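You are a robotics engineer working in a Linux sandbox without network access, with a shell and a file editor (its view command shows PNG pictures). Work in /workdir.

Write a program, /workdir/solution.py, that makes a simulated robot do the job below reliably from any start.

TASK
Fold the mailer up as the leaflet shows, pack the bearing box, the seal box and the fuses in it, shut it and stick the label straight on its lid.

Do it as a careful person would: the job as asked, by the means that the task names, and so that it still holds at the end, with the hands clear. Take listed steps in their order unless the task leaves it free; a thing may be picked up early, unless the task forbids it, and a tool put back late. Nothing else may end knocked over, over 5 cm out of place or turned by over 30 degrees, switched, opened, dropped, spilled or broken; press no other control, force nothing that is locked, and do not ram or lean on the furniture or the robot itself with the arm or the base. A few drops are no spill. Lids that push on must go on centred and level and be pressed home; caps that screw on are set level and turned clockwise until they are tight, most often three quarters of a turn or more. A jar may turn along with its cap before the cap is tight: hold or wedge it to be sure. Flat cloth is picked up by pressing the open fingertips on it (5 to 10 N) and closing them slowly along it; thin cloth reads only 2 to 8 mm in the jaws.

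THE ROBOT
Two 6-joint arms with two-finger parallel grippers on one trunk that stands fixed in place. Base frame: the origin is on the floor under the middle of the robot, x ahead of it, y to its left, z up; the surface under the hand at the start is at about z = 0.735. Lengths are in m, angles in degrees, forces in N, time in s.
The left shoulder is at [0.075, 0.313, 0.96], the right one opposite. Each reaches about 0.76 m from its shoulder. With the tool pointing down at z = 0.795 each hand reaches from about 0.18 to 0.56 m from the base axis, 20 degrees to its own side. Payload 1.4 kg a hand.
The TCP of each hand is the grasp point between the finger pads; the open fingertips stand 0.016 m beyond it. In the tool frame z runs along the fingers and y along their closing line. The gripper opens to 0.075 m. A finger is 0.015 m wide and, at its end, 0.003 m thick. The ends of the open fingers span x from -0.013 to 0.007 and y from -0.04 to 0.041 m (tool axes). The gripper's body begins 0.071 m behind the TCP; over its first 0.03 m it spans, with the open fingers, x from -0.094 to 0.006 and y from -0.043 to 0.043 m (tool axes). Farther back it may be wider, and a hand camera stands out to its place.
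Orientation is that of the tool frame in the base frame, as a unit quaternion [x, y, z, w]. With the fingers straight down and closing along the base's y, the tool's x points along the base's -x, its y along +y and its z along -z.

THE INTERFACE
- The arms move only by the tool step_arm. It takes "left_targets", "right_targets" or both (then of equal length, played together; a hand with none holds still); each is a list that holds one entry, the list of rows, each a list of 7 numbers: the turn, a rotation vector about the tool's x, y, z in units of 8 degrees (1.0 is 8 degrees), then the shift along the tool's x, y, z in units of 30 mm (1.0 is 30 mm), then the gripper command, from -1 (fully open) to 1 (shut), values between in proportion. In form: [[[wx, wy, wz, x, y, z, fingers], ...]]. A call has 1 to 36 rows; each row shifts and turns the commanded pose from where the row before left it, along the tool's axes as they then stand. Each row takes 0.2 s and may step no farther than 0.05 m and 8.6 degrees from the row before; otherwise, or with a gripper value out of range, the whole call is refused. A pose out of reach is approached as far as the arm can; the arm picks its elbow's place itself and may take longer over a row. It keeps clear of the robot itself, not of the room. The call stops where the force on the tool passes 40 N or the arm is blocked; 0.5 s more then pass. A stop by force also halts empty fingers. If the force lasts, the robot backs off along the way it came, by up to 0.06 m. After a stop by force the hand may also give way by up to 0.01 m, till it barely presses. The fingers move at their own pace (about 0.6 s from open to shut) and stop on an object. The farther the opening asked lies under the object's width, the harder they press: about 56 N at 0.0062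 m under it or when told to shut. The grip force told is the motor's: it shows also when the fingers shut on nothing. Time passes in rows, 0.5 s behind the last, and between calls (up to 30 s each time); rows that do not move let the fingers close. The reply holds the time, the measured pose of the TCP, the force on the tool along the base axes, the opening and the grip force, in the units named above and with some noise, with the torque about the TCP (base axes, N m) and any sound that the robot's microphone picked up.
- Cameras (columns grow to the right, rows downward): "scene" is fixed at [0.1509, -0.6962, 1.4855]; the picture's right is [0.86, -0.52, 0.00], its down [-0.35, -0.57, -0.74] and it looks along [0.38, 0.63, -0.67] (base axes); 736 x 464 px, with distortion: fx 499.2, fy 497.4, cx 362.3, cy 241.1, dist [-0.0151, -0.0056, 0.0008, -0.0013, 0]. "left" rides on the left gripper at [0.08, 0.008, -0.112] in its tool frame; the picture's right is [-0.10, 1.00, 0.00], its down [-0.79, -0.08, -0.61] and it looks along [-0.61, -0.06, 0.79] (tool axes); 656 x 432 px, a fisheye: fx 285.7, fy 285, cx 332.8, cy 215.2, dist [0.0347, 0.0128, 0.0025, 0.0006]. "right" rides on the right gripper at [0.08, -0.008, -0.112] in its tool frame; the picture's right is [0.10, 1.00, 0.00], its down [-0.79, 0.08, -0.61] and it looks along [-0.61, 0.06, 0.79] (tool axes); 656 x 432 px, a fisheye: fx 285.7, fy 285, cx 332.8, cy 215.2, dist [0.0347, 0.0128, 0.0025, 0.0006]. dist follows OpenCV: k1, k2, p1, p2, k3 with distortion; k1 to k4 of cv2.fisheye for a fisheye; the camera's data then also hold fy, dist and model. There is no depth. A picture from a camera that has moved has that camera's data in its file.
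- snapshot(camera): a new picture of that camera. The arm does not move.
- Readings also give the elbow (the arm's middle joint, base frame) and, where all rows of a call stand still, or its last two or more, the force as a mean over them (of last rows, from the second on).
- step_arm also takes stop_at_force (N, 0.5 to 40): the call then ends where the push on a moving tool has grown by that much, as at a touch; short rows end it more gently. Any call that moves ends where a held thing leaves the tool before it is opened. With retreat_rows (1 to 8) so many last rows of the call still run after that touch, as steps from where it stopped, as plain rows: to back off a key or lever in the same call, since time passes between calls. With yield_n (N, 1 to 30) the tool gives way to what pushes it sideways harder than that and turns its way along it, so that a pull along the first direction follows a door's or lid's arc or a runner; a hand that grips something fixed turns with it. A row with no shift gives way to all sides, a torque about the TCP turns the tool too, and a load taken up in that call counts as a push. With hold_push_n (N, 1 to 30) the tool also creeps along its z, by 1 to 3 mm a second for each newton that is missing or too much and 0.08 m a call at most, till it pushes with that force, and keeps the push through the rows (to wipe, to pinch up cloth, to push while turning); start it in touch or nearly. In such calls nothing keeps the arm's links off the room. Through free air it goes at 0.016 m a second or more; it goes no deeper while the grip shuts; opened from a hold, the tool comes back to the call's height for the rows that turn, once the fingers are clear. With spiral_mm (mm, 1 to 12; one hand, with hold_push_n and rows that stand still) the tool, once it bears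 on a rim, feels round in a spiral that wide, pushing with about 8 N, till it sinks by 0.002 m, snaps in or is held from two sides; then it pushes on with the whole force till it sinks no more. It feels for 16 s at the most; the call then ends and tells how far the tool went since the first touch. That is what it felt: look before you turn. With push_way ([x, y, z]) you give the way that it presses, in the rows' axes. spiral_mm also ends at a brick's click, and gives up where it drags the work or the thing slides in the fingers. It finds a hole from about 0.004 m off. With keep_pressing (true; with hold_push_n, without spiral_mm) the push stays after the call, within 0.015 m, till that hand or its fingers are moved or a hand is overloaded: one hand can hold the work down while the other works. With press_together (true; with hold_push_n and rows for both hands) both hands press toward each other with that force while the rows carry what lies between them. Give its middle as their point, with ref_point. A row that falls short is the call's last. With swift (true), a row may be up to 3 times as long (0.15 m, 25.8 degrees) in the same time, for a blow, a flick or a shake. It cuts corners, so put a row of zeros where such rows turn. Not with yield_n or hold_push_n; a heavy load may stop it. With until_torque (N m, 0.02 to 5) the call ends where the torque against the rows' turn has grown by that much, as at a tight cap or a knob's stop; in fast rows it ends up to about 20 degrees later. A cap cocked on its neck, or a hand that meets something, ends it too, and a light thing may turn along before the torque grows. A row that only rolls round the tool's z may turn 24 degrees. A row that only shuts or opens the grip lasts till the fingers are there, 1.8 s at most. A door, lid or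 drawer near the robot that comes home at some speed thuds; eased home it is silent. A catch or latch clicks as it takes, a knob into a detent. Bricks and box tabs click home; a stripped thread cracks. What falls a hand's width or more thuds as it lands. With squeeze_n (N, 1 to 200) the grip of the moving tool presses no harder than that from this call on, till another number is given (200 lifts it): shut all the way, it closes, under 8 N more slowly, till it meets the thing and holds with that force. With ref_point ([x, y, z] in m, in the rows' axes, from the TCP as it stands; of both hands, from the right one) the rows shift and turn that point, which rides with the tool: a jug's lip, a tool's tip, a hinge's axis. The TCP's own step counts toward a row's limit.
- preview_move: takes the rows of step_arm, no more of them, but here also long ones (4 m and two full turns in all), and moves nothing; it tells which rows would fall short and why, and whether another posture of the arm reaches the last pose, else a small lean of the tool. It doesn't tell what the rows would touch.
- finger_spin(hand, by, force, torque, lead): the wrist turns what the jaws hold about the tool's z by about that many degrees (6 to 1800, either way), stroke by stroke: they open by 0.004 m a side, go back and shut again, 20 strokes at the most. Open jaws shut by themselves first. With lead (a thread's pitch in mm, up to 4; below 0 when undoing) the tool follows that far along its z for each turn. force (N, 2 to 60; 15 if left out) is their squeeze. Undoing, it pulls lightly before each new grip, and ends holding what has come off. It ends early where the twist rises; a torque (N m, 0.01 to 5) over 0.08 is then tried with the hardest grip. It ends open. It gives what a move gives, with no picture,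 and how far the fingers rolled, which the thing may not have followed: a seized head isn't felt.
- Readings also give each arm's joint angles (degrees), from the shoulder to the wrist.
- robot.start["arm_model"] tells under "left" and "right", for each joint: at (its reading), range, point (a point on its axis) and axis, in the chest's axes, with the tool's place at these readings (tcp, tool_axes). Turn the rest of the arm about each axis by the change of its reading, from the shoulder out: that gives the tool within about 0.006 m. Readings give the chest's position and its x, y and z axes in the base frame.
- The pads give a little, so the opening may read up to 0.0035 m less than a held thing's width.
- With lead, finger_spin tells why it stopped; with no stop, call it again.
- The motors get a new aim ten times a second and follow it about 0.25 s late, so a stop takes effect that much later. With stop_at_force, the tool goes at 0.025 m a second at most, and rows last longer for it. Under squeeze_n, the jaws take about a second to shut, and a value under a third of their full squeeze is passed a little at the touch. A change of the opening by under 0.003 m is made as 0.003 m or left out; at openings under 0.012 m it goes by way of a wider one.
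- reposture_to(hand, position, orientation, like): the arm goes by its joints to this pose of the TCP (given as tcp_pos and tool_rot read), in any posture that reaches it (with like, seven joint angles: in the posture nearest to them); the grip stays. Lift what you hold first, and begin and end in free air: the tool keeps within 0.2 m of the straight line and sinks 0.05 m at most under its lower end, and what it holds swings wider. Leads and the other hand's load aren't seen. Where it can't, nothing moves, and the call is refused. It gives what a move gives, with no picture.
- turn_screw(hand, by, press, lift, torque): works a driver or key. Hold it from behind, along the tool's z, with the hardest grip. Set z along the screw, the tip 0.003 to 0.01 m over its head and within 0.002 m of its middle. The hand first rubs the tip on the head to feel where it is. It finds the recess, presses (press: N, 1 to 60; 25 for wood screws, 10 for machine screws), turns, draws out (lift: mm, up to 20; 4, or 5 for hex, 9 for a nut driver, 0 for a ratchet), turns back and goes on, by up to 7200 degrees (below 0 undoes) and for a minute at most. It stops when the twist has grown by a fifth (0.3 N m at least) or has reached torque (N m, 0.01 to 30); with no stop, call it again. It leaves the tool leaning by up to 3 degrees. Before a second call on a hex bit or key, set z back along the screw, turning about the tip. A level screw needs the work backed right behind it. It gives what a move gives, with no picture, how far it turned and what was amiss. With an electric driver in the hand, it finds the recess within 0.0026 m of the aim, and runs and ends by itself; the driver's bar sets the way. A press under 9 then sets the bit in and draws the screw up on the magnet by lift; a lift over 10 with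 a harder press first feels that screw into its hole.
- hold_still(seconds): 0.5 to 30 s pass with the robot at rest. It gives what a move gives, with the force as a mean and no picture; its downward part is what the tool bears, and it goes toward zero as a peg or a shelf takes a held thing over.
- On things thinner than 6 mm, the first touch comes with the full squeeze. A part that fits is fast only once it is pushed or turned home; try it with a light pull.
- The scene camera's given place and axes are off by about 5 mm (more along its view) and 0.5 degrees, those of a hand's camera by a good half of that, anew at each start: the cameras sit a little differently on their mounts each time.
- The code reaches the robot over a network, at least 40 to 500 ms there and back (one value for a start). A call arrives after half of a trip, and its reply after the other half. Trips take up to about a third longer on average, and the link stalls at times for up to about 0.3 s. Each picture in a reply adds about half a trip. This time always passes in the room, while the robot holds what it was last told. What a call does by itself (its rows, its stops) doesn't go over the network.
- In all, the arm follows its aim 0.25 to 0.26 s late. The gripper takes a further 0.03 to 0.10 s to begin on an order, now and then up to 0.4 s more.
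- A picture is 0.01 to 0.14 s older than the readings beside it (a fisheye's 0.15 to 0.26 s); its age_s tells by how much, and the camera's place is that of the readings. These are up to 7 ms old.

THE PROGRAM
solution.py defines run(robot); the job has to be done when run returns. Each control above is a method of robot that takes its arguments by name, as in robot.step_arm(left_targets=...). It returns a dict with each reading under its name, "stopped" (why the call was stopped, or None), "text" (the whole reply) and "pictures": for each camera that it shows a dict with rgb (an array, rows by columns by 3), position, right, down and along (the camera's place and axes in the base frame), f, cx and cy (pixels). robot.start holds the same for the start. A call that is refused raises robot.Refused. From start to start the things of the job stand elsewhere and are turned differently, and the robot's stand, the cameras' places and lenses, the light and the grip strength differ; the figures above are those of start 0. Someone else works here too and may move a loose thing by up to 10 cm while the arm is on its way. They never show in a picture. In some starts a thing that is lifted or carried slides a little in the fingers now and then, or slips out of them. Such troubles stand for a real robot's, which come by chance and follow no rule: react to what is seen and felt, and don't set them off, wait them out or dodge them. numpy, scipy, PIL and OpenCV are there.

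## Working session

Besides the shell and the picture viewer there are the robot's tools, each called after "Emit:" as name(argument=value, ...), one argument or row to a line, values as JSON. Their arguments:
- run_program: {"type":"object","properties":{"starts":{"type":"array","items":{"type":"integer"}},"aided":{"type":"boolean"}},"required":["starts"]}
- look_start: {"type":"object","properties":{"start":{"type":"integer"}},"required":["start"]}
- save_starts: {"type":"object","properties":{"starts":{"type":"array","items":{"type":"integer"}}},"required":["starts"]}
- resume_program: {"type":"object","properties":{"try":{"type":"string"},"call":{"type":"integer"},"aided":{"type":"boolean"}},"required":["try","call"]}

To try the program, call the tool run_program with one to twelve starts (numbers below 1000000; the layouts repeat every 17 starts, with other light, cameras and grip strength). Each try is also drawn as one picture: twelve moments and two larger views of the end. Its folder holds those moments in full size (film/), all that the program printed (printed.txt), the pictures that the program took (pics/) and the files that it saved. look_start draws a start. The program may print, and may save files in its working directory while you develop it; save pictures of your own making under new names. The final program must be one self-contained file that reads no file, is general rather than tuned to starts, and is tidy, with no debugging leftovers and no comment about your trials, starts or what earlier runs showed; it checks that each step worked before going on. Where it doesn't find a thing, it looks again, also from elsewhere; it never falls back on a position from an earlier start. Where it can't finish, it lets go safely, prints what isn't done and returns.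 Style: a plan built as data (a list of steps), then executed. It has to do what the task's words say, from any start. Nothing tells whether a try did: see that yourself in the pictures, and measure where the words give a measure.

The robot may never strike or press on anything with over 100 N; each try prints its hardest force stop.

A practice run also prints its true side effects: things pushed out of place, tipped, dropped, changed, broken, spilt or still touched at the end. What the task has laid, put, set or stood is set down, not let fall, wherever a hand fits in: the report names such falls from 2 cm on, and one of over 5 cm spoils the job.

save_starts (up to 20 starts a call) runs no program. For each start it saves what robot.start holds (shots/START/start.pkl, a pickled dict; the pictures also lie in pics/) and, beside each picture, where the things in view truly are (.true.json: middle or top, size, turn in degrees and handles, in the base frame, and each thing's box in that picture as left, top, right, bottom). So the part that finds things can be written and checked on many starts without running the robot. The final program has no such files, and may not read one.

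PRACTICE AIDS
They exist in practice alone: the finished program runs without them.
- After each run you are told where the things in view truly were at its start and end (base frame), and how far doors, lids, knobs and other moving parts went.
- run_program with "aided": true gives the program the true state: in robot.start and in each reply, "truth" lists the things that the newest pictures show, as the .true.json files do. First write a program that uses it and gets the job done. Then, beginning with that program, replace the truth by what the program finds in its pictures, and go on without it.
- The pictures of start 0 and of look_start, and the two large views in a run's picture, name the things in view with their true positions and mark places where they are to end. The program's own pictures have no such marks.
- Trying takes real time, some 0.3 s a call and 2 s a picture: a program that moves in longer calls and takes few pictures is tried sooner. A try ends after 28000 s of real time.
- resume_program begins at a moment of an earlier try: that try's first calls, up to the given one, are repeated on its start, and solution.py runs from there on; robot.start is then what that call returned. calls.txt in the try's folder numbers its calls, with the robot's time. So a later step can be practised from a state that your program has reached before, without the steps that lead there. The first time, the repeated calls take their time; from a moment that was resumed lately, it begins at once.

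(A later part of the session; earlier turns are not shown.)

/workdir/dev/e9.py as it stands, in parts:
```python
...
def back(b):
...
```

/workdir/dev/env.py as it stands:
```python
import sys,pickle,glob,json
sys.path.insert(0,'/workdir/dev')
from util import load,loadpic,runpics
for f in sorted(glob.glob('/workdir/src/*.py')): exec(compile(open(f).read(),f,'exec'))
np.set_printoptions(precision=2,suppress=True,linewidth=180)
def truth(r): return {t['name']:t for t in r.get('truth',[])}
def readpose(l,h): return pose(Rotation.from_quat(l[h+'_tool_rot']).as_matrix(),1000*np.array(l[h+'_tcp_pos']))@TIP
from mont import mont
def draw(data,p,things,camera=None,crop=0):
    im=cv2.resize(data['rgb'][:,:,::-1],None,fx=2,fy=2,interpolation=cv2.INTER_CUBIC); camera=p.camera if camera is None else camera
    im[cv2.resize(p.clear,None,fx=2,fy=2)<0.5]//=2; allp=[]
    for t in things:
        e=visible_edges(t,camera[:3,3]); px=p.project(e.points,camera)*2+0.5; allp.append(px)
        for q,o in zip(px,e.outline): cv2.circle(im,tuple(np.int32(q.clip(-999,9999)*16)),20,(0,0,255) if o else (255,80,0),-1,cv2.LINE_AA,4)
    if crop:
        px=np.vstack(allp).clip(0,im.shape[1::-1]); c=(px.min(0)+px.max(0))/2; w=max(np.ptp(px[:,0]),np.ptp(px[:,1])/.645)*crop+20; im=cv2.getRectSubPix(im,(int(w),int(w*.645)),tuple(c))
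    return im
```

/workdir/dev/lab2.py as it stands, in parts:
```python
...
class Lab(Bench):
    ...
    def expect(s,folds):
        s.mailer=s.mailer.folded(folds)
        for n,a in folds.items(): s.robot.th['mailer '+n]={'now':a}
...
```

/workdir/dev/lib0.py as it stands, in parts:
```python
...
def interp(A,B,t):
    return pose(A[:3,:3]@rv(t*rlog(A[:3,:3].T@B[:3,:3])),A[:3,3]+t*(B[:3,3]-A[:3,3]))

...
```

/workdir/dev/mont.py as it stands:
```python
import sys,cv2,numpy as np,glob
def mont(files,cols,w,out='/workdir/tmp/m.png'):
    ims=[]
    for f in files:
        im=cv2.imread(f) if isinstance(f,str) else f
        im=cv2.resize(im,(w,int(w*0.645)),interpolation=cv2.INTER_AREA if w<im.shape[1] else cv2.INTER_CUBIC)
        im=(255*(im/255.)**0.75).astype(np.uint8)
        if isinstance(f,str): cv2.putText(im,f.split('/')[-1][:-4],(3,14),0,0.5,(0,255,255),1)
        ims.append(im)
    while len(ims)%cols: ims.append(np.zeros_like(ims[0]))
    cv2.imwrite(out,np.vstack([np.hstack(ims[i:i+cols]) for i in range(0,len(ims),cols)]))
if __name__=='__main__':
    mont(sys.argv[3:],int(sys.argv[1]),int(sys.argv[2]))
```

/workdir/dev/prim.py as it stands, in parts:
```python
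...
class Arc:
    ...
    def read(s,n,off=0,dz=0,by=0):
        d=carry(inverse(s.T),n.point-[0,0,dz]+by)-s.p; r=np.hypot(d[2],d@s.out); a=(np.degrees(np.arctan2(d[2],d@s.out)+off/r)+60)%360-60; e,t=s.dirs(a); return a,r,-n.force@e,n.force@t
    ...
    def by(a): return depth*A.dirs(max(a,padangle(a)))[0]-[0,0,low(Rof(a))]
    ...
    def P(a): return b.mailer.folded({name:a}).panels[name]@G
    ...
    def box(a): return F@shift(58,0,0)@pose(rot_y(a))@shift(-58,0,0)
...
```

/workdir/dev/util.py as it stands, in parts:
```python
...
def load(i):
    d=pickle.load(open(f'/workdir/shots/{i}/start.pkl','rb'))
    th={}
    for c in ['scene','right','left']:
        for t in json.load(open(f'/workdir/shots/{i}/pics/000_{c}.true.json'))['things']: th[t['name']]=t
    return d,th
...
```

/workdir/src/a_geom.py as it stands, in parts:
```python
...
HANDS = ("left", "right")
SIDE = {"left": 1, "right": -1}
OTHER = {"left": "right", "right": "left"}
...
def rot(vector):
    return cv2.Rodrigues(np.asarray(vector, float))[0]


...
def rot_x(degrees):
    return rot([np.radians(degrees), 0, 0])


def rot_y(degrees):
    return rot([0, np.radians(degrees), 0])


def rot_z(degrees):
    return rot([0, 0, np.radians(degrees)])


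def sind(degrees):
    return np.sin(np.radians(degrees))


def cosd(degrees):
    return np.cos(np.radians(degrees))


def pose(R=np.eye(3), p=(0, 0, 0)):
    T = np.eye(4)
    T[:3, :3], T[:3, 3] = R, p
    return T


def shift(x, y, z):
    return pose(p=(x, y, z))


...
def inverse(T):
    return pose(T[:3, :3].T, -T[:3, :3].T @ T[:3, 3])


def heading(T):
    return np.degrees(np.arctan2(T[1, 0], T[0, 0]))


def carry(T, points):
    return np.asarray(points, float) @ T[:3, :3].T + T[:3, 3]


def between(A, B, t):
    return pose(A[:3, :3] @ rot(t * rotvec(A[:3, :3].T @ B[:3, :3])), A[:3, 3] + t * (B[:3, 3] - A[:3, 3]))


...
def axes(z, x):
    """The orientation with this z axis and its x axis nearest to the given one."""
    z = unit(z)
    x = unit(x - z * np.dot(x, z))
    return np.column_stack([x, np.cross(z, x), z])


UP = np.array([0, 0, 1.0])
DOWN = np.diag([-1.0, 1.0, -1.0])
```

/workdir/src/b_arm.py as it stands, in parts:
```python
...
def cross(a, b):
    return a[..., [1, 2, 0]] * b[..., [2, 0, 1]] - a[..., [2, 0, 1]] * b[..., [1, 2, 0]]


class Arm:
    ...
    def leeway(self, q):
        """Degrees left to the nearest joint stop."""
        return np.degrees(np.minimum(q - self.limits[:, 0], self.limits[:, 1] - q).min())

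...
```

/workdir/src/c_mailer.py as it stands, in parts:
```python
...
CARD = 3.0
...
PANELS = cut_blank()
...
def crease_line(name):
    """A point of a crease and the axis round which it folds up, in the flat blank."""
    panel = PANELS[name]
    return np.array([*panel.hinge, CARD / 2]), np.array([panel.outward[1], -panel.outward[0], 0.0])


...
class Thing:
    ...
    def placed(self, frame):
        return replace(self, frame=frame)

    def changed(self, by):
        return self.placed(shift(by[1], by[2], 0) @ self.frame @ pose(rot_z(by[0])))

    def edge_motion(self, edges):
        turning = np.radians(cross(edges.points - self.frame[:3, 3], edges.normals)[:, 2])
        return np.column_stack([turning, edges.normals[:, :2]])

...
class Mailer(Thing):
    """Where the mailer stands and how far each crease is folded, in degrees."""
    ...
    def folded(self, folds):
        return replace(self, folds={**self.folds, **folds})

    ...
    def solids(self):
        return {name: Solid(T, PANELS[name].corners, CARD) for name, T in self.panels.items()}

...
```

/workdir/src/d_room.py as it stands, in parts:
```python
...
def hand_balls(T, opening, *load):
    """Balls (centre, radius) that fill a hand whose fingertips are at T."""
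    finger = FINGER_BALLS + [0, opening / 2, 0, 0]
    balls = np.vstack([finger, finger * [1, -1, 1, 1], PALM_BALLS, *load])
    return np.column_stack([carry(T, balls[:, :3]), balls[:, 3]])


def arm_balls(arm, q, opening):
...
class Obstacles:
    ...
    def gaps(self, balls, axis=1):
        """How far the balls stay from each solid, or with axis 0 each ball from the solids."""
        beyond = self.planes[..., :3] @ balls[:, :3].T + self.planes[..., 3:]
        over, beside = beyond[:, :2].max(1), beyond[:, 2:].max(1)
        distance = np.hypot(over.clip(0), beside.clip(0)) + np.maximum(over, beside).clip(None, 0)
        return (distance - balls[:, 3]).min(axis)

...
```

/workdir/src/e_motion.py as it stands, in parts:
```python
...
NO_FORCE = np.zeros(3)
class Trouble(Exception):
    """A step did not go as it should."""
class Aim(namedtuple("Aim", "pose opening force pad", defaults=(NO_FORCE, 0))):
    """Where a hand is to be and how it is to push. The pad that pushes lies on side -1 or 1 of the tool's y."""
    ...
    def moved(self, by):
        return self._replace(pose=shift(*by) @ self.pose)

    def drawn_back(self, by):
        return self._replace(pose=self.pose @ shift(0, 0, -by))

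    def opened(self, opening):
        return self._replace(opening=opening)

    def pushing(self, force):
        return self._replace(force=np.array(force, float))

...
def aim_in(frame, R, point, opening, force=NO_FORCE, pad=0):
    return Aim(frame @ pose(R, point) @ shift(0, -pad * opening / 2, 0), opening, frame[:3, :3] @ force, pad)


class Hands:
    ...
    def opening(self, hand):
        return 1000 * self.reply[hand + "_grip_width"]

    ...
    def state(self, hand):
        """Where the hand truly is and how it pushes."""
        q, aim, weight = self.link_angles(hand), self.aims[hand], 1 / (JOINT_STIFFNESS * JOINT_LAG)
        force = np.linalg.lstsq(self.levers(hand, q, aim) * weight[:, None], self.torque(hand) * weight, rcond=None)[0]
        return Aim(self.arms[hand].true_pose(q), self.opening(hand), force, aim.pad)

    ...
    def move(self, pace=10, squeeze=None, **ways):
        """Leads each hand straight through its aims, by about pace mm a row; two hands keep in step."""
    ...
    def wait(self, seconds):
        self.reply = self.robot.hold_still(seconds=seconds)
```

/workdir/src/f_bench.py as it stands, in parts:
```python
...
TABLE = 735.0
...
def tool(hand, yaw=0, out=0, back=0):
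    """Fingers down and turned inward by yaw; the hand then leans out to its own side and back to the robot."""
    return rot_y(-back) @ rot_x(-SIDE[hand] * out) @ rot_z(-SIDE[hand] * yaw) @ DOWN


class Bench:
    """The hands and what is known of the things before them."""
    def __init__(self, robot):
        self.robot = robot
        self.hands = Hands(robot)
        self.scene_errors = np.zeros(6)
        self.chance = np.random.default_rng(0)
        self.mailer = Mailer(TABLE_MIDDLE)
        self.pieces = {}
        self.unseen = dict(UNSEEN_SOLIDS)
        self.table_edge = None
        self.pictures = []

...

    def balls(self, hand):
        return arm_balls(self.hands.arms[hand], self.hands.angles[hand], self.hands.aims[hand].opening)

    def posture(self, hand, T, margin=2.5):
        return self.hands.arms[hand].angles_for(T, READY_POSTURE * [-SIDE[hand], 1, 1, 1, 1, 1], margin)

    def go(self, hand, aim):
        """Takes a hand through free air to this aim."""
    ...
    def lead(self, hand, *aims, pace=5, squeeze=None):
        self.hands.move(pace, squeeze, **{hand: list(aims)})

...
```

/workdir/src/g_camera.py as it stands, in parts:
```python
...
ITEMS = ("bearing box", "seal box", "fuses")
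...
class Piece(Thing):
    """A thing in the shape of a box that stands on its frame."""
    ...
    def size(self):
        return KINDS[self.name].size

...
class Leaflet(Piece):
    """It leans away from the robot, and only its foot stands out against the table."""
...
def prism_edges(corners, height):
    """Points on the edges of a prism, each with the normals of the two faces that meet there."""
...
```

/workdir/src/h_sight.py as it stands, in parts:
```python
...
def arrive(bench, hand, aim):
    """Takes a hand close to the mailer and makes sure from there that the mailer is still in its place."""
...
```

```bash
cd /workdir && cat > src/i_card.py <<'E'


# ---------------------------------------------------------------- handling card

def side_wall(side):
    """The folds of a side wall that is rolled over its ears and locked."""
    return {f"{side} {name}": angle for name, angle in
            (("front ear", 90), ("back ear", 90), ("outer wall", 90), ("wall top", 81), ("inner wall", 99))}


OPEN_BOX = Mailer(np.eye(4)).folded({"front wall": 90, "back wall": 90, **side_wall("left"), **side_wall("right")})


class Grip(namedtuple("Grip", "hand panel pose")):
    """Where a hand holds a panel."""

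    def on(self, mailer):
        return Aim(mailer.panels[self.panel] @ self.pose, 0)


def grip_on(hand, panel, point, **lean):
    """The grip that has this place, mirrored to the hand's side, and this lean in the open box."""
    return Grip(hand, panel, inverse(OPEN_BOX.panels[panel]) @ pose(tool(hand, **lean), np.multiply(point, [1, SIDE[hand], 1])))


class Hinge:
    """Places round a crease, told by the angle of its panel, the radius and the distance behind the panel."""

    def __init__(self, bench, crease, along):
        point, self.axis = crease_line(crease)
        self.bench, self.crease, self.point = bench, crease, point + along * np.abs(self.axis)
        self.outward = np.array([*PANELS[crease].outward, 0.0])

    def frame(self, angle):
        """Its x runs outward along the panel and its z the way that the panel folds."""
        R = rot(self.axis * np.radians(angle)) @ axes(UP, self.outward)
        return self.bench.mailer.panels[PANELS[self.crease].parent] @ pose(R, self.point)

    def aim(self, R, angle, radius, behind, opening=0, push=0, inward=0, pad=0):
        frame = self.frame(angle)
        return aim_in(frame, frame[:3, :3].T @ self.bench.mailer.frame[:3, :3] @ R, [radius, 0, -behind],
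                      opening, [-inward, 0, push], pad)


def arc(begin, end, step=5.8):
    return np.linspace(begin, end, 2 + int(abs(end - begin) / step))[1:]


def tip_drop(R):
    """How far the lowest corner of a fingertip lies under its middle."""
    return max(-6 * R[2, 0], 9 * R[2, 0])


def hold_down(bench, hand, point, force, **lean):
    R = tool(hand, **lean)
    spot = bench.aim(R, point + tip_drop(R) * UP)
    bench.go(hand, spot.moved(20 * UP))
    bench.lead(hand, spot, spot.moved(-2 * UP), spot.moved(-3 * UP), spot.pushing(-force * UP), pace=4)


def lift_off(bench, hand, by=40):
    aim = bench.hands.aims[hand].pushing(NO_FORCE)
    bench.lead(hand, aim, aim.moved(by * UP), pace=10)


def braced(bench, hand, way, pace=4, share=0.5):
    """Leads one hand while the other, which holds the mailer down, leans against its push."""
    holder = bench.hands.aims[OTHER[hand]]
    bench.hands.move(pace, **{hand: way, OTHER[hand]: [holder.pushing([*-share * aim.force[:2], holder.force[2]]) for aim in way]})


def close_on_card(bench, hand, *way):
    bench.lead(hand, *way, *[way[-1].opened(0)] * 3, squeeze=200)
    if not 1.2 < bench.hands.opening(hand) < 12:
        raise Trouble(f"the {hand} hand has missed the card")


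def take_hold(bench, grip, opening=40, folds=None):
    """Grips a panel; the folds named are those that the jaws will straighten."""
    arrive(bench, grip.hand, grip.on(bench.mailer.folded(folds or {})).opened(opening).drawn_back(50))
    bench.expect(folds or {})
    close_on_card(bench, grip.hand, grip.on(bench.mailer).opened(opening))


def bear_down(bench, hand, force):
    bench.lead(hand, bench.hands.aims[hand].pushing(-force * UP))


def let_go(bench, hand, opening=26):
    aim = bench.hands.aims[hand].pushing(NO_FORCE)
    bench.lead(hand, aim, *[aim.opened(opening)] * 2, aim.opened(opening).drawn_back(50))


def hold_front_wall(bench, hand, force):
    take_hold(bench, grip_on(hand, "front wall", [-56.5, 51, 39], yaw=90, out=45), 30)
    bear_down(bench, hand, force)


# ---------------------------------------------------------------- placing the mailer

Station = namedtuple("Station", "x y front room")


def rolling_aim(hand, v, z, out, opening=0, outward=0, up=0, pad=-1):
    """An aim of the hand that rolls a side wall, in the mailer's frame."""
    side = SIDE[hand]
    return aim_in(np.eye(4), tool(hand, out=out, back=27), [-15, side * v, z], opening, [0, side * outward, up], side * pad)


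NO_ROOM = np.zeros((0, 4))
# Where the mailer is best worked on, how much table that takes before its middle, and the room for the hands.
BLANK_STATION = Station(364, -80, 138, NO_ROOM)
EAR_STATION = Station(364, -80, 75, NO_ROOM)
ROLLING_STATION = Station(380, -70, 75, np.vstack([hand_balls(rolling_aim(hand, 226, 14, 35).pose, 0) for hand in HANDS]))
BOX_ROOM = np.array([(-56, side * 210, 64, 22) for side in (-1, 1)] + [(75, side * 60, 10, 15) for side in (-1, 1)])
PACKING_STATION = Station(390, -10, 75, BOX_ROOM)
SHUTTING_STATION = Station(400, -70, 75, BOX_ROOM)
PRESS_SPOTS = np.array([(u, side * v, CARD) for side in (-1, 1) for u, v in
                        ((0, 60), (0, 125), (0, 185), (85, 70), (85, 115), (-85, 70), (-85, 115), (170, 60))])


def free_place(bench, station, turn=0):
    """The place nearest to a station where the mailer and the hands keep clear of the other things."""
    mailer = bench.mailer.placed(np.eye(4))
    rims = np.vstack([carry(T, prism_edges(tuple(corners), CARD)[0][::5]) for T, corners, _ in mailer.solids().values()])
    balls = np.vstack([np.column_stack([rims, np.zeros(len(rims))]), station.room])
    obstacles = Obstacles(bench.solids(*PANELS, *bench.packed, "table", "column"))
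    nearest = bench.table_edge + station.front * (turn == 0)

    def cost(frame):
        lack = (16 - obstacles.gaps(np.column_stack([carry(frame, balls[:, :3]), balls[:, 3]]))).clip(0)
        x, y = frame[:2, 3]
        return np.hypot(2.5 * (x - station.x), y - station.y) + 2 * lack @ lack + 2 * max(nearest - x, 0) ** 2

    return min((pose(rot_z(turn), [station.x + x, station.y + y, TABLE])
                for x in range(-54, 121, 6) for y in range(-200, 201, 10)), key=cost)


def stands_at(bench, station):
    u, v, _ = carry(inverse(free_place(bench, station)), bench.mailer.frame[:3, 3])
    return abs(u) < 11 and abs(v) < 15 and abs(heading(bench.mailer.frame)) < 4


def slide_blank(bench, station):
    """Presses on the flat blank with both hands and slides it to a station, or part of the way round to it."""
    hands, now = bench.hands, heading(bench.mailer.frame)
    way = [bench.mailer.frame] + [free_place(bench, station, turn) for turn in arc(now, now - np.clip(now, -45, 45), 16)]
    spots, places = {}, np.array([carry(frame, PRESS_SPOTS) for frame in way])
    for hand in HANDS:
        handy = [[max(375, bench.table_edge + 70), frame[1, 3] + SIDE[hand] * 135, TABLE] for frame in way]
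        spots[hand] = PRESS_SPOTS[np.linalg.norm((places - np.array(handy)[:, None]) * [1.5, 1, 0], axis=2).max(0).argmin()]

    def aim(hand, frame, force=NO_FORCE):
        R = tool(hand, out=22, back=5)
        return Aim(pose(R, carry(frame, spots[hand]) + tip_drop(R) * UP), 0, force)

    for hand in HANDS:
        arrive(bench, hand, aim(hand, way[0]).moved(25 * UP))
    way[0], ways = bench.mailer.frame, {}
    for hand in HANDS:
        first, last = aim(hand, way[0]), aim(hand, way[-1])
        ways[hand] = [first, first.moved(-2 * UP), first.pushing(-6 * UP)]
        for begin, end in zip(way, way[1:]):
            step = carry(end, spots[hand]) - carry(begin, spots[hand])
            force = 2.4 * step / (np.linalg.norm(step) + 3) - 6 * UP
            ways[hand] += [aim(hand, between(begin, end, t), force) for t in (0.15, 0.5, 1)]
        ways[hand] += [last.pushing(-6 * UP), last, last.moved(30 * UP)]
    hands.move(5, **ways)
    bench.mailer = bench.mailer.placed(way[-1])


def move_mailer(bench, station):
    """Takes the mailer by its front wall and slides it to a station."""
    goal = free_place(bench, station)
    hand = "left" if goal[1, 3] + bench.mailer.frame[1, 3] > 0 else "right"
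    grip = grip_on(hand, "front wall", [-56.5, 40, 39], yaw=90, out=35)
    take_hold(bench, grip, 30)
    bench.lead(hand, *[grip.on(bench.mailer.placed(between(bench.mailer.frame, goal, t))) for t in (0.25, 0.5, 0.75, 1, 1)], pace=8)
    bench.mailer = bench.mailer.placed(goal)
    let_go(bench, hand)


# ---------------------------------------------------------------- folding

def pinch_up(bench, hand, crease, along, width, lean, press, squeeze):
    """Lifts a panel off the table: one fingertip stands in its crease, the other clamps its edge, and the hand tips over."""
    hinge, upright = Hinge(bench, crease, along), tool(hand, **lean)
    pad, wide = -np.sign(upright[:, 1] @ hinge.outward), min(width + 15, 72)
    span = width * cosd(bench.mailer.folds[crease])

    def at(angle, gap, opening, force, inward=2, up=0, share=1):
        R, slant = rot(hinge.axis * np.radians(angle - 3.5)) @ upright, min(angle / 3, 18)
        aim = bench.aim(R, hinge.point - inward * hinge.outward + (CARD / 2 + tip_drop(R) + up) * UP, gap,
                        force * (hinge.outward * sind(slant) - UP * cosd(slant)), pad)
        return aim._replace(opening=opening, pad=share * pad * gap / opening)

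    def clamped(angle, share):
        return at(angle, span + 2, span - 11, share * press)

    arrive(bench, hand, at(0, wide, wide, 0, 8, 35))
    bench.lead(hand, *[at(0, wide, wide, 0, 8, up) for up in (6, 3, 0, -3)], at(0, wide, wide, 10, 8, share=0.5), pace=6)
    bench.lead(hand, *[at(0, span + 8, span - 5, 10, 8, share=0.5)] * 3, pace=10, squeeze=4)
    bench.lead(hand, at(0, span + 8, span - 5, press, 8, share=0.7), pace=10)
    bench.lead(hand, *[at(0, span + 2, span - 11, press, share=0.7)] * 2, pace=10, squeeze=squeeze)
    bench.lead(hand, *[clamped(angle, np.interp(angle, [25, 60], [1, 0.6])) for angle in [*arc(0, 44), 44, 44]], pace=7)
    bench.lead(hand, clamped(33, 0.6), clamped(22, 0.3), *[at(22, span + 8, span + 8, 0, 3)] * 2, at(13, 70, 70, 0, 6, 45), pace=6)
    bench.expect({crease: 18})


def sweep_front_wall(bench):
    """Puts a pad behind the lifted edge and folds the wall far over, since it springs back."""
    hand, hinge, width, depth = "right", Hinge(bench, "front wall", -45), 58.2, 8

    def at(angle, push, radius=width):
        R = tool(hand, 90, np.interp(angle, [30, 90], [15, 30]), np.interp(angle, [40, 100], [12, 0]))
        pad = np.sign(R[:, 1] @ hinge.outward)
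        slope = np.degrees(np.arctan2(pad * R[:, 1] @ hinge.outward, -pad * R[2, 1]))
        inward = (push + 1.5) * np.tan(np.radians(max(0, slope - angle - 30))) if push else 0
        aim = hinge.aim(R, angle, radius, CARD / 2, 40, push, inward, pad)
        return aim.moved(tip_drop(R) * UP - depth * hinge.frame(max(angle, slope))[:3, 0])

    hold_down(bench, "left", [12, 40, CARD], 20, out=25, back=-5)
    arrive(bench, hand, at(20, 0, width + depth).moved(25 * UP))
    angle, push = bench.mailer.folds["front wall"] + 3, 5
    bench.lead(hand, at(angle, 0, width + depth), at(angle, 0, width + 1))
    for goal in (35, 60, 90, 120, 140, 155, 155):
        if goal >= angle:
            braced(bench, hand, [at(a, push) for a in (angle, *arc(angle, goal, 5))])
            angle, push = goal, np.clip(bench.hands.state(hand).force @ hinge.frame(goal)[:3, 2], 1, 14)
    bench.hands.wait(3)
    braced(bench, hand, [at(140, 0.7 * push), at(120, 0.4 * push), at(100, 0), at(80, 0), at(80, 0).moved(30 * UP)], 8)
    bench.expect({"front wall": 78, "left front ear": -12, "right front ear": -12})
    lift_off(bench, "left")


def push_ear_round(bench, hand, back):
    """Pushes a back ear over with the shut fingers."""
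    ear = hand + " back ear"
    hinge, begin, top, rest = Hinge(bench, ear, 83), bench.mailer.folds[ear], 156, 82

    def at(angle, share, radius=38):
        R = tool(hand, out=np.interp(angle, [30, 130], [35, 15]), back=back)
        aim = hinge.aim(R, angle, radius, CARD, push=1.7 * np.clip(share, 0, 1))
        return aim.moved(max(0, TABLE + CARD + tip_drop(R) - aim.pose[2, 3]) * UP)

    arrive(bench, hand, at(begin - 15, 0, 64).drawn_back(25))
    bench.lead(hand, at(begin - 15, 0, 64), at(begin - 15, 0), *[at(a, (a - begin) / 25) for a in (begin, *arc(begin, top, 11), top)])
    bench.lead(hand, *[at(a, (a - rest) / (top - rest)) for a in arc(top, rest - 22, 14)], at(rest - 22, 0).drawn_back(40), pace=7)
    bench.expect({ear: rest})


def fold_right_back_ear(bench):
    hold_down(bench, "left", [15, 70, CARD], 12, out=25)
    push_ear_round(bench, "right", 0)
    lift_off(bench, "left")


def raise_back_wall(bench, top, lean, moment=0, press=3, ear=90):
    """Raises the back wall by its right ear and holds it. Gives the way by which to lower it again."""
    grip, begin = grip_on("right", "right back ear", [34, 89.85, 30], back=lean + 90 - top), bench.mailer.folds["back wall"]

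    def at(angle, share, press=0):
        folds = {"back wall": angle, "right back ear": np.interp(angle, [0.6 * top, top], [90, ear])}
        aim = grip.on(bench.mailer.folded(folds))
        u, _, z = carry(inverse(bench.mailer.frame), aim.point) - crease_line("back wall")[0]
        return aim.pushing(bench.mailer.frame[:3, :3] @ [-z, 0, u] * share * moment / (u * u + z * z) - press * UP)

    take_hold(bench, grip, folds={"right back ear": 90})
    bench.lead("right", *[at(a, np.clip((a - begin) / 5, 0, 1), 2) for a in arc(begin, top, 3.9)], at(top, 1, press), pace=4)
    bench.expect({"back wall": top, "right back ear": ear})
    return [at(top, 1), at(0.75 * top - 2, 0.5), at(0.5 * top - 5, 0)]


def lower_back_wall(bench, way):
    bench.lead("right", *way)
    bench.expect({"back wall": 0.45 * bench.mailer.folds["back wall"], "right back ear": 84})
    let_go(bench, "right")


def fold_left_back_ear(bench):
    hold_down(bench, "left", [5, 65, CARD], 16, out=25, back=10)
    way = raise_back_wall(bench, 58, 52, moment=115, press=4)
    lift_off(bench, "left")
    push_ear_round(bench, "left", 30)
    lower_back_wall(bench, way)


def crease_back_wall(bench):
    lower_back_wall(bench, raise_back_wall(bench, 88, 54))


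def front_ear_grip(hand):
    return grip_on(hand, hand + " front ear", [-26.5, 89.85, 31.5])


def fold_front_ear(bench, hand):
    """The wrist cannot turn square to the straight ear, so the ear is bent a little as the jaws close."""
    grip, least, top = front_ear_grip(hand), 32, 157

    def at(angle, wall=89):
        place, turn = (grip.on(bench.mailer.folded({grip.panel: a, "front wall": wall})).pose for a in (angle, max(angle, least)))
        return Aim(pose(turn[:3, :3], place[:3, 3]), 0)

    hold_down(bench, OTHER[hand], [-8, -SIDE[hand] * 120, CARD], 13, out=25, back=15)
    begin, wall = bench.mailer.folds[grip.panel], max(bench.mailer.folds["front wall"], 83)
    arrive(bench, hand, at(begin, wall).opened(50).drawn_back(45))
    close_on_card(bench, hand, at(begin, wall).opened(50), at(max(begin, least)).opened(30))
    bench.lead(hand, *map(at, arc(max(begin, least), top)), pace=7)
    bench.lead(hand, *map(at, arc(top, 88)), pace=7)
    bench.expect({grip.panel: 81, "front wall": 86})
    let_go(bench, hand, 20)
    lift_off(bench, OTHER[hand])


def crease_side(bench, hand):
    """Tips the mailer onto its side panel, which bends the outer crease and no other."""
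    grip = front_ear_grip(hand)
    take_hold(bench, grip, folds={grip.panel: 90, "front wall": 89})
    edge, held = bench.mailer.frame @ shift(0, SIDE[hand] * 93.3, 0), bench.hands.aims[hand].pose

    def tipped(angle):
        turn = shift(0, 0, min(angle / 5, 2)) @ pose(rot_x(-SIDE[hand] * angle))
        return Aim(edge @ turn @ inverse(edge) @ held, 0, -UP * min(angle / 20, 1))

    bench.lead(hand, *map(tipped, arc(0, 42, 4.9)))
    bench.lead(hand, *map(tipped, arc(42, 0, 4.9)))
    bench.expect({hand + " outer wall": 16, grip.panel: 81, "front wall": 85})
    let_go(bench, hand, 20)


def roll_side(bench, hand):
    """Lifts the side panel, rolls it over the ears and squeezes it home between the jaws."""
    def at(*row):
        aim, frame = rolling_aim(hand, *row), bench.mailer.frame
        return aim._replace(pose=frame @ aim.pose, force=frame[:3, :3] @ aim.force)

    arrive(bench, hand, at(228, 45, 35))
    bench.lead(hand, at(228, 30, 35), at(222, 10, 35))
    braced(bench, hand, [at(204, 10, 35), at(192, 45, 35, 0, -0.5, 1), at(165, 80, 30, 0, -1, 1), at(128, 102, 20, 0, -1.5, 0.5)], 6)
    braced(bench, hand, [at(90, 108, 12, 20, -2, 0), at(70, 104, 10, 40, -2.5, -2), at(52, 88, 10, 60, -1, -2), at(42, 62, 10, 70, 0, -3)])
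    braced(bench, hand, [at(48, 40, 10, 70, 1.5, -2.5), at(62, 26, 8, 60, 2, -1.5), at(74, 20, 5, 40, 2.5, -1)])
    braced(bench, hand, [at(90, 20, 2, 0, 0, -3, 0)] * 5)
    bench.expect(side_wall(hand))
    bench.hands.grip(hand, 40)
    bench.lead(hand, at(90, 20, 2, 40, 0, 0, 0).drawn_back(80), pace=10)
    let_go(bench, OTHER[hand])


def roll_left_side(bench):
    raise_back_wall(bench, 91, 56, press=12, ear=78)
    roll_side(bench, "left")


def roll_right_side(bench):
    take_hold(bench, grip_on("left", "base", [5, 90, 34], back=42))
    bear_down(bench, "left", 10)
    roll_side(bench, "right")


def bend_wing(bench, hand):
    grip, top, rest = grip_on(hand, hand + " lid wing", [56.5, 113, 130], yaw=90, out=45), 105, 56
    take_hold(bench, grip, 50)
    for begin, end in ((bench.mailer.folds[grip.panel], top), (top, rest)):
        bench.lead(hand, *[grip.on(bench.mailer.folded({grip.panel: angle})) for angle in arc(begin, end)], pace=7)
    bench.expect({grip.panel: rest})
    let_go(bench, hand, 20)


def fold_wing(bench, hand):
    """A wing stays square only once it has been squeezed flat onto the lid."""
    wing, R = hand + " lid wing", tool(hand, 90, 55, -3)
    hinge = Hinge(bench, wing, 178)

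    def at(angle, push=0, opening=58, radius=36):
        return hinge.aim(R, angle, radius, CARD, opening, push, pad=-np.sign(R[0, 1]))

    hold_front_wall(bench, OTHER[hand], 12)
    if bench.mailer.folds[wing] < 45:
        bend_wing(bench, hand)
    begin = bench.mailer.folds[wing]
    bench.go(hand, at(begin - 24).drawn_back(25))
    bench.lead(hand, at(begin - 24), *[at(a, 3.4 * min(1, (a - begin) / 40)) for a in np.linspace(begin, 135, 9)])
    bench.lead(hand, at(150, 2, 32), *[at(172, 0, 0)] * 3, squeeze=25)
    bench.lead(hand, at(150, 1, 32), at(125, 1, 50), at(100), at(70, 0, 66, 44), at(70, 0, 66, 44).drawn_back(30))
    bench.expect({wing: 95})
    let_go(bench, OTHER[hand])


def fold_tuck_flap(bench):
    """The other hand tips the box back meanwhile, which spares the folding hand part of the turn."""
    grip, top, rest, tilt = grip_on("right", "tuck flap", [56.5, 40, 197], yaw=90, out=50), 104, 56, 24
    hold_front_wall(bench, "left", 4)
    take_hold(bench, grip, 50)
    mailer, held = bench.mailer.folded({"back wall": 90, "lid": 0}), bench.hands.aims["left"].pose

    def play(rows, pace):
        frames = [mailer.frame @ shift(58, 0, 0) @ pose(rot_y(tipped)) @ shift(-58, 0, 0) for _, tipped, _ in rows]
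        bench.hands.move(
            pace,
            right=[grip.on(mailer.placed(frame).folded({"tuck flap": angle})).pushing(frame[:3, :3] @ [1.8, 0, -3] * share)
                   for frame, (angle, _, share) in zip(frames, rows)],
            left=[Aim(frame @ inverse(mailer.frame) @ held, 0, -1.8 * share * frame[:3, 0]) for frame, (_, _, share) in zip(frames, rows)])

    play([(a, np.interp(a, [40, top - 10], [0, tilt]), min(a / 10, 1)) for a in arc(mailer.folds["tuck flap"], top)], 5)
    play([(rest + share * (top - rest), share * tilt, share) for share in arc(1, 0, 0.15)], 6)
    bench.expect({"tuck flap": 52})
    let_go(bench, "right")
    let_go(bench, "left")


# Lid and flap angles, lean and opening of the hand, pushes on flap and lid, and where the fingertip bears on the flap.
SHUTTING = ((6, 85, 22, 56, 2.8, 0, 42), (6, 105, 22, 48, 4.4, 0, 38), (14, 112, 22, 37, 5.5, 2, 37),
            (30, 114, 28, 36, 6, 3.5, 37), (46, 114, 40, 36, 6, 3.8, 35), (58, 114, 48, 36, 6.5, 3.8, 34),
            (66, 112, 48, 36, 6.5, 3.8, 31), (69, 108, 48, 36, 6.5, 3.8, 30))


def tuck_lid_in(bench):
    """With one pad on the lid and the other on the flap, leads the flap in behind the front wall."""
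    hand, extra = "right", np.zeros(3)

    def panels(lid, flap):
        mailer = OPEN_BOX.placed(shift(3, 0, 0)).folded({"back wall": 91, "lid": lid, "tuck flap": flap})
        return mailer.panels["lid"], mailer.panels["tuck flap"]

    def at(lid, flap, back, opening, on_flap, on_lid, radius, off=CARD / 2):
        (lid, flap), R = panels(lid, flap), tool(hand, 90, 10, back)
        return bench.aim(R, carry(flap, [224.2 + radius, 25, -off]), opening, on_flap * flap[:3, 2] + on_lid * lid[:3, 2], 1)

    hold_down(bench, "left", [64, 45, 0], 14, out=54)
    begin = bench.mailer.folds["lid"], bench.mailer.folds["tuck flap"], 22, 60, 0, 0, 44
    bench.go(hand, at(*begin, off=24))
    bench.lead(hand, at(*begin))
    for row in SHUTTING:
        aim, R = at(*row), (bench.mailer.frame @ panels(*row[:2])[0])[:3, :3]
        braced(bench, hand, [aim.pushing(aim.force + R @ extra)], share=0.3)
        extra += 0.8 * (R.T @ (bench.hands.state(hand).force - aim.force) - extra) * [0.5, 0, 1]
        bench.expect({"lid": row[0], "tuck flap": row[1]})
    lid = panels(76, 90)[0]
    braced(bench, hand, [bench.aim(tool(hand, 90, 10, 36), carry(lid, [202, 25, -CARD / 2]), 38, 6 * lid[:3, 2], -1)], share=0)
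    now = bench.hands.state(hand).pushing(NO_FORCE)
    bench.lead(hand, now.opened(40).moved(3 * UP), now.opened(50).moved([-5, 0, 60]))
    bench.expect({"lid": 74, "tuck flap": 100})
    lift_off(bench, "left", 0)


def press_lid(bench):
    R = tool("right", back=8)
    arrive(bench, "right", bench.aim(R, [-38, 0, 120], 50))
    bench.lead("right", bench.aim(R, [-40, 0, 90], 50, -2 * UP), *[bench.aim(R, [-40, 0, 61], 50, -5 * UP)] * 4, pace=4)
    bench.lead("right", bench.aim(R, [-40, 0, 62], 50), bench.aim(R, [-40, 0, 110], 50), pace=8)
    bench.expect({"lid": 91, "tuck flap": 89})
E
python - <<'E'
import re
p='/workdir/src/f_bench.py'; s=open(p).read()
s=s.replace("        self.pieces = {}\n","        self.pieces = {}\n        self.packed = {}\n")
s=s.replace("    def balls(self, hand):","    def expect(self, folds):\n        self.mailer = self.mailer.folded(folds)\n\n    def balls(self, hand):")
open(p,'w').write(s)
p='/workdir/src/c_mailer.py'; s=open(p).read()
s=s.replace("return self.placed(shift(by[1], by[2], 0) @ self.frame @ pose(rot_z(by[0])))","return self.placed(self.frame @ pose(rot_z(by[0]), [by[1], by[2], 0]))")
s=s.replace("""        turning = np.radians(cross(edges.points - self.frame[:3, 3], edges.normals)[:, 2])
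        return np.column_stack([turning, edges.normals[:, :2]])""","""        turning = np.radians(cross(edges.points - self.frame[:3, 3], edges.normals) @ self.frame[:3, 2])
        return np.column_stack([turning, edges.normals @ self.frame[:3, :2]])""")
open(p,'w').write(s)
E
python - <<'E'
exec(open('/workdir/dev/env.py').read())
print(-np.sign(tool('right',90,10,22)[0,1]))
print(front_ear_grip('left').pose, pose(axes([1,0,0],np.array([0,-1,0.])),[-(56.5+30),(89.85+30),1.5]))
E
cat tmp/t5.py | head -30
```

```text
1.0
[[ -0.     0.     1.   -86.5 ]
 [ -1.     0.    -0.   119.85]
 [ -0.    -1.    -0.     1.5 ]
 [  0.     0.     0.     1.  ]] [[  0.     0.     1.   -86.5 ]
 [ -1.     0.     0.   119.85]
 [  0.    -1.     0.     1.5 ]
 [  0.     0.     0.     1.  ]]
__name__='x'; exec(open('/workdir/tmp/t4.py').read()); import time
ims=[]
for i in range(17):
    b,th,P=aligned(i); o=''; found={}; t0=time.time()
    for name,z,c,reach,turn,margin in (('board',0,(480,300),330,90,10),('bearing box',9,'board',130,45,7),('fuses',9,'board',130,90,7),('feeder',0,(440,-430),220,45,12),('label',75,'feeder',60,90,6)):
        F=shift(*(found[c].frame[:2,3] if c in found else c),TABLE+z); g=(Leaflet if name=='leaflet' else Piece)(F,name)
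        r=fit_thing(P,search_thing(P,g,reach,turn,margin),margin); found[name]=r.thing; t=th.get({'board':'spares board','feeder':'label feeder'}.get(name,name)); T=r.thing.frame; yaw=np.degrees(np.arctan2(T[1,0],T[0,0]))
        if name!='board': o+=f' |{name[:2]} {r.count:.0f}/{r.share:.2f} '+('%.0f,%.0f,%.0f'%(*(T[:2,3]-1000*np.array(t['centre'][:2])),(yaw-t['yaw']+45)%90-45) if t else '')
    print(i,o)
    if i in (0,3,12,14):
        p=P[1]; c=tuple(p.project(T[:3,3])); ims+=[draw(p.data,p,[found['feeder'],found['label']],crop=1.1),cv2.getRectSubPix(np.uint8(np.dstack([slate(p),white(p),white(p)]).clip(0,1)*255),(140,90),c)]
mont(ims,4,400)
```

```bash
cd /workdir && cat >> dev/env.py <<'E'
LEAF=[(720,-125,-5),(655,-146,-13),(623,-61,16),(654,13,-4),(708,7,6),(780,7,0),(790,-157,1),(653,29,-18),(646,-99,1),(680,-147,2),(843,-45,-12),(763,-149,2),(694,-107,-12),(685,-88,6),(684,16,9),(655,-176,8),(740,-43,-14)]
class Fake:
    Refused=Exception
    def __init__(s,i): s.start,s.th=load(i)
def layout(i):
    """a bench with the true layout"""
    b=Bench(Fake(i)); th=b.robot.th; c=lambda n:1000*np.array(th[n]['centre'][:2]); P=lambda n,z,a=0:pose(rot_z(th[n]['yaw']+a),[*c(n),z])
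    b.mailer=Mailer(P('mailer',TABLE,90)); b.unseen={}; b.table_edge={5:275,6:275,11:275,10:330}.get(i,LEAF[i][0]-500)
    for n in ITEMS: b.pieces[n]=Piece(P(n,TABLE+9),n)
    d=c('fuses')-c('seal box'); b.pieces['board']=Piece(pose(rot_z(np.degrees(np.arctan2(d[1],d[0]))+90),[*c('seal box'),TABLE]),'board')
    b.pieces['label']=Piece(P('label',810,90),'label'); b.pieces['feeder']=Piece(P('label',TABLE,90)@shift(43,0,0),'feeder')
    b.pieces['leaflet']=Leaflet(pose(rot_z(LEAF[i][2]),[*LEAF[i][:2],TABLE]),'leaflet')
    return b
E
cat > tmp/p1.py <<'E'
exec(open('/workdir/dev/env.py').read()); from itertools import product; import time
Hold=namedtuple('Hold','pose width tag')
def holds_on(size):
    for turn,lean,along in product((0,90,180,270),(0,12,24,34,44),(-0.15,0,0.15)):
        R=rot_y(-lean)@DOWN; length,width=size[:2] if turn%180==0 else size[1::-1]
        yield Hold(pose(rot_z(turn))@pose(R,[along*length+8*sind(lean),0,4+tip_drop(R)]),width,(turn,lean,along))
def merit(b,hand,T,w,O,allow):
    if O.gaps(hand_balls(T,w)).min()<-2: return -9
    q,miss=b.posture(hand,T); arm=b.hands.arms[hand]
    if miss>1: return -9
    return min((O.gaps(arm_balls(arm,q,w))+allow).min(),arm.leeway(q)-1,12)
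A={'bearing box':(5,39,0),'seal box':(24,-32,0),'fuses':(-18,-30,90)}
for i in range(17):
    b=layout(i); b.mailer=OPEN_BOX.placed(b.mailer.frame); F=free_place(b,PACKING_STATION); b.mailer=OPEN_BOX.placed(F); print(i,F[:2,3],end=' ')
    pieces=dict(b.pieces); picks={}
    for n in ITEMS:
        p=b.pieces.pop(n); O=Obstacles(b.solids()); allow=8*np.isin(O.names,['table','board','base'])
        picks[n]=[(h,m) for h in holds_on(p.size) for m in [min(merit(b,'left',p.frame@h.pose,min(h.width+16,75),O,allow),(75-h.width)/2)] if m>0]
    print([len(picks[n]) for n in ITEMS],end=' ')
    for su,sv in product((1,-1),(1,-1)):
        o=[]
        for n in ITEMS: b.pieces.pop(n,None)
        for n in ITEMS:
            u,v,a=A[n]; O=Obstacles(b.solids()); allow=8*np.isin(O.names,['table','board','base']); best=(-9,)
            for k in range(0,360,180 if n=='fuses' else 90):
                G=F@pose(rot_z(a+k),[4+su*(u-4),sv*v,3])
                for h,m in picks[n]:
                    if m>best[0]: best=max(best,(min(m,merit(b,'left',G@h.pose,h.width+7,O,allow)),h.tag,k))
            b.pieces[n]=Piece(G,n); o.append('%.0f'%best[0])
        print(','.join(o),end=' | ')
    print()
E
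time python tmp/p1.py
```

```text
0 [390. -10.] [12, 27, 30] -9,-1,1 | -9,-1,1 | -9,8,-9 | -9,8,-9 | 
1 [390. -10.] [36, 36, 23] -9,-1,1 | -9,-1,1 | -9,8,-9 | -9,8,-9 | 
2 [384. -90.] [36, 36, 44] -9,-1,1 | -9,-1,1 | -9,8,-9 | -9,8,-9 | 
3 [390. -10.] [40, 42, 39] -9,-1,1 | -9,-1,1 | -9,8,-9 | -9,8,-9 | 
4 [390. -10.] [30, 36, 33] -9,-1,1 | -9,-1,1 | -9,8,-9 | -9,8,-9 | 
5 [390. -10.] [31, 42, 42] -9,-1,1 | -9,-1,1 | -9,8,-9 | -9,8,-9 | 
6 [390. -10.] [36, 30, 30] -9,-1,1 | -9,-1,1 | -9,8,-9 | -9,8,-9 | 
7 [390. -10.] [40, 34, 36] -9,-1,1 | -9,-1,1 | -9,8,-9 | -9,8,-9 | 
8 [390. -10.] [32, 30, 33] -9,-1,1 | -9,-1,1 | -9,8,-9 | -9,8,-9 | 
9 [378. -60.] [9, 41, 39] -9,-1,1 | -9,-1,1 | -9,8,-9 | -9,8,-9 | 
10 [408. -10.] [24, 6, 0] -9,-1,-9 | -9,-1,-9 | -9,8,-9 | -9,8,-9 | 
11 [390. -10.] [38, 36, 12] -9,-1,1 | -9,-1,1 | -9,8,-9 | -9,8,-9 | 
12 [390. -10.] [23, 36, 39] -9,-1,1 | -9,-1,1 | -9,8,-9 | -9,8,-9 | 
13 [390. -10.] [24, 31, 38] -9,-1,1 | -9,-1,1 | -9,8,-9 | -9,8,-9 | 
14 [390. -10.] [45, 39, 40] -9,-1,1 | -9,-1,1 | -9,8,-9 | -9,8,-9 | 
15 [390. -10.] [30, 30, 30] -9,-1,1 | -9,-1,1 | -9,8,-9 | -9,8,-9 | 
16 [390. -10.] [30, 30, 31] -9,-1,1 | -9,-1,1 | -9,8,-9 | -9,8,-9 | 
real	0m20.100s
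user	0m20.235s
sys	0m0.051s
```

```bash
cd /workdir && cat > tmp/p2.py <<'E'
exec(open('/workdir/tmp/p1.py').read().split("A={")[0])
b=layout(0); F=shift(390,-10,TABLE); b.mailer=OPEN_BOX.placed(F); O=Obstacles(b.solids('table','base')); arm=b.hands.arms['left']
# best gap over lean for tip at (u,v), by yaw, for opening w
for w in (62,51,37):
  for yaw in (0,90):
    print('w',w,'yaw',yaw)
    for u in (-20,-10,0,10,20):
        o=''
        for v in (-50,-35,-20,0,20,35,50):
            best=(-99,0,'')
            for lean in range(0,50,4):
                R=rot_z(-yaw)@rot_y(-lean)@DOWN; T=F@pose(R,[u,v,3+4+tip_drop(R)]); q,miss=b.posture('left',T)
                if miss<1: g=O.gaps(arm_balls(arm,q,w)); best=max(best,(g.min(),lean,''.join(x[0] for x in O.names[g.argmin()].split())))
            o+=' %4.0f/%2d %-4s'%best
        print('%4d'%u,o)
E
python tmp/p2.py
```

```text
w 62 yaw 0
 -20    -8/20 rfe    -0/24 riw     5/28 fw      5/28 fw      5/28 fw      2/28 liw    -8/20 lwt 
 -10    -7/16 rwt    -0/28 riw     9/32 fw      9/32 fw      9/32 fw      3/32 liw    -8/36 liw 
   0    -8/28 rlw    -1/36 riw     9/40 fw      9/40 fw      8/40 fw      2/36 liw    -8/36 liw 
  10    -8/28 rwt    -1/40 riw    11/44 riw    11/44 fw     11/44 fw      1/40 liw    -8/36 liw 
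  20    -7/24 l      -2/44 riw    10/48 l      10/48 l      10/48 l      -1/44 liw    -9/40 liw 
w 62 yaw 90
 -20    -8/ 4 fw     -8/ 4 fw     -8/ 4 fw     -8/ 0 fw    -15/48 tf     -9/48 fw     -9/44 fw  
 -10    -5/12 rwt    -2/ 8 tf     -5/ 4 tf    -12/ 0 tf    -22/48 tf     -7/48 tf     -8/44 lwt 
   0    -7/ 4 row    -6/ 4 tf     -7/ 0 tf    -16/ 0 tf    -23/48 tf     -7/48 tf     -8/44 lwt 
  10    -9/ 0 l      -9/ 0 l     -16/ 0 tf    -23/ 0 tf    -19/48 tf    -10/48 l     -10/44 llw 
  20   -11/ 4 l     -12/ 0 l     -23/ 0 tf    -28/48 tf    -12/48 l     -11/44 llw   -11/48 llw 
w 51 yaw 0
 -20    -7/20 rwt     5/28 riw     5/28 fw      5/28 fw      5/28 fw      5/28 fw     -7/20 liw 
 -10    -7/16 rlw     5/32 riw     9/32 fw      9/32 fw      9/32 fw      7/32 liw    -7/24 liw 
   0    -8/28 rwt     5/36 riw     9/40 fw      9/40 fw      9/40 fw      6/36 liw    -7/40 liw 
  10    -8/28 rwt     4/40 riw    12/44 fw     11/44 fw     11/44 fw      5/44 liw    -7/40 liw 
  20    -7/24 rwt     2/44 l      10/48 l      10/48 l      10/48 l       4/48 liw    -7/40 liw 
w 51 yaw 90
 -20    -4/16 fw     -4/ 8 fw     -4/ 4 fw     -5/ 0 fw    -15/48 tf     -9/48 fw     -8/44 lwt 
 -10    -5/12 rwt    -2/ 8 tf     -5/ 4 tf    -12/ 0 tf    -22/48 tf     -7/48 tf     -8/44 lwt 
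   0    -7/ 4 row    -6/ 4 tf     -7/ 0 tf    -16/ 0 tf    -23/48 tf     -7/48 tf     -8/44 lwt 
  10    -7/ 4 row    -7/ 0 l     -16/ 0 tf    -23/ 0 tf    -19/48 tf     -5/48 liw    -8/44 lwt 
  20   -11/ 4 rlw   -12/ 0 l     -23/ 0 tf    -28/48 tf    -12/48 l     -12/44 l     -12/40 l   
w 37 yaw 0
 -20    -2/20 riw     5/28 fw      5/28 fw      5/28 fw      5/28 fw      5/28 fw     -0/32 liw 
 -10    -3/28 riw     9/32 fw      9/32 fw      9/32 fw      9/32 fw      9/32 fw     -0/36 liw 
   0    -3/32 riw     9/40 fw      9/40 fw      9/40 fw      9/40 fw      9/40 fw     -0/36 liw 
  10    -3/40 riw     9/44 riw    12/44 fw     11/44 fw     11/44 fw     11/44 fw     -1/40 liw 
  20    -4/44 riw     8/48 riw    10/48 l      10/48 l      10/48 l      10/48 l      -3/44 liw 
w 37 yaw 90
 -20    -4/16 tf      1/ 8 fw     -2/ 4 rwt    -5/ 0 tf    -15/48 tf     -5/48 liw    -8/44 lwt 
 -10    -5/12 rwt    -2/ 8 tf     -5/ 4 tf    -12/ 0 tf    -22/48 tf     -7/48 tf     -8/44 lwt 
   0    -7/ 4 row    -6/ 4 tf     -7/ 0 tf    -16/ 0 tf    -23/48 tf     -7/48 tf     -8/44 lwt 
  10    -7/ 4 row    -7/ 0 l     -16/ 0 tf    -23/ 0 tf    -19/48 tf     -5/48 liw    -8/44 lwt 
  20   -11/ 4 l     -12/ 0 l     -23/ 0 tf    -28/48 tf    -12/48 l     -11/44 llw   -11/48 llw 
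```

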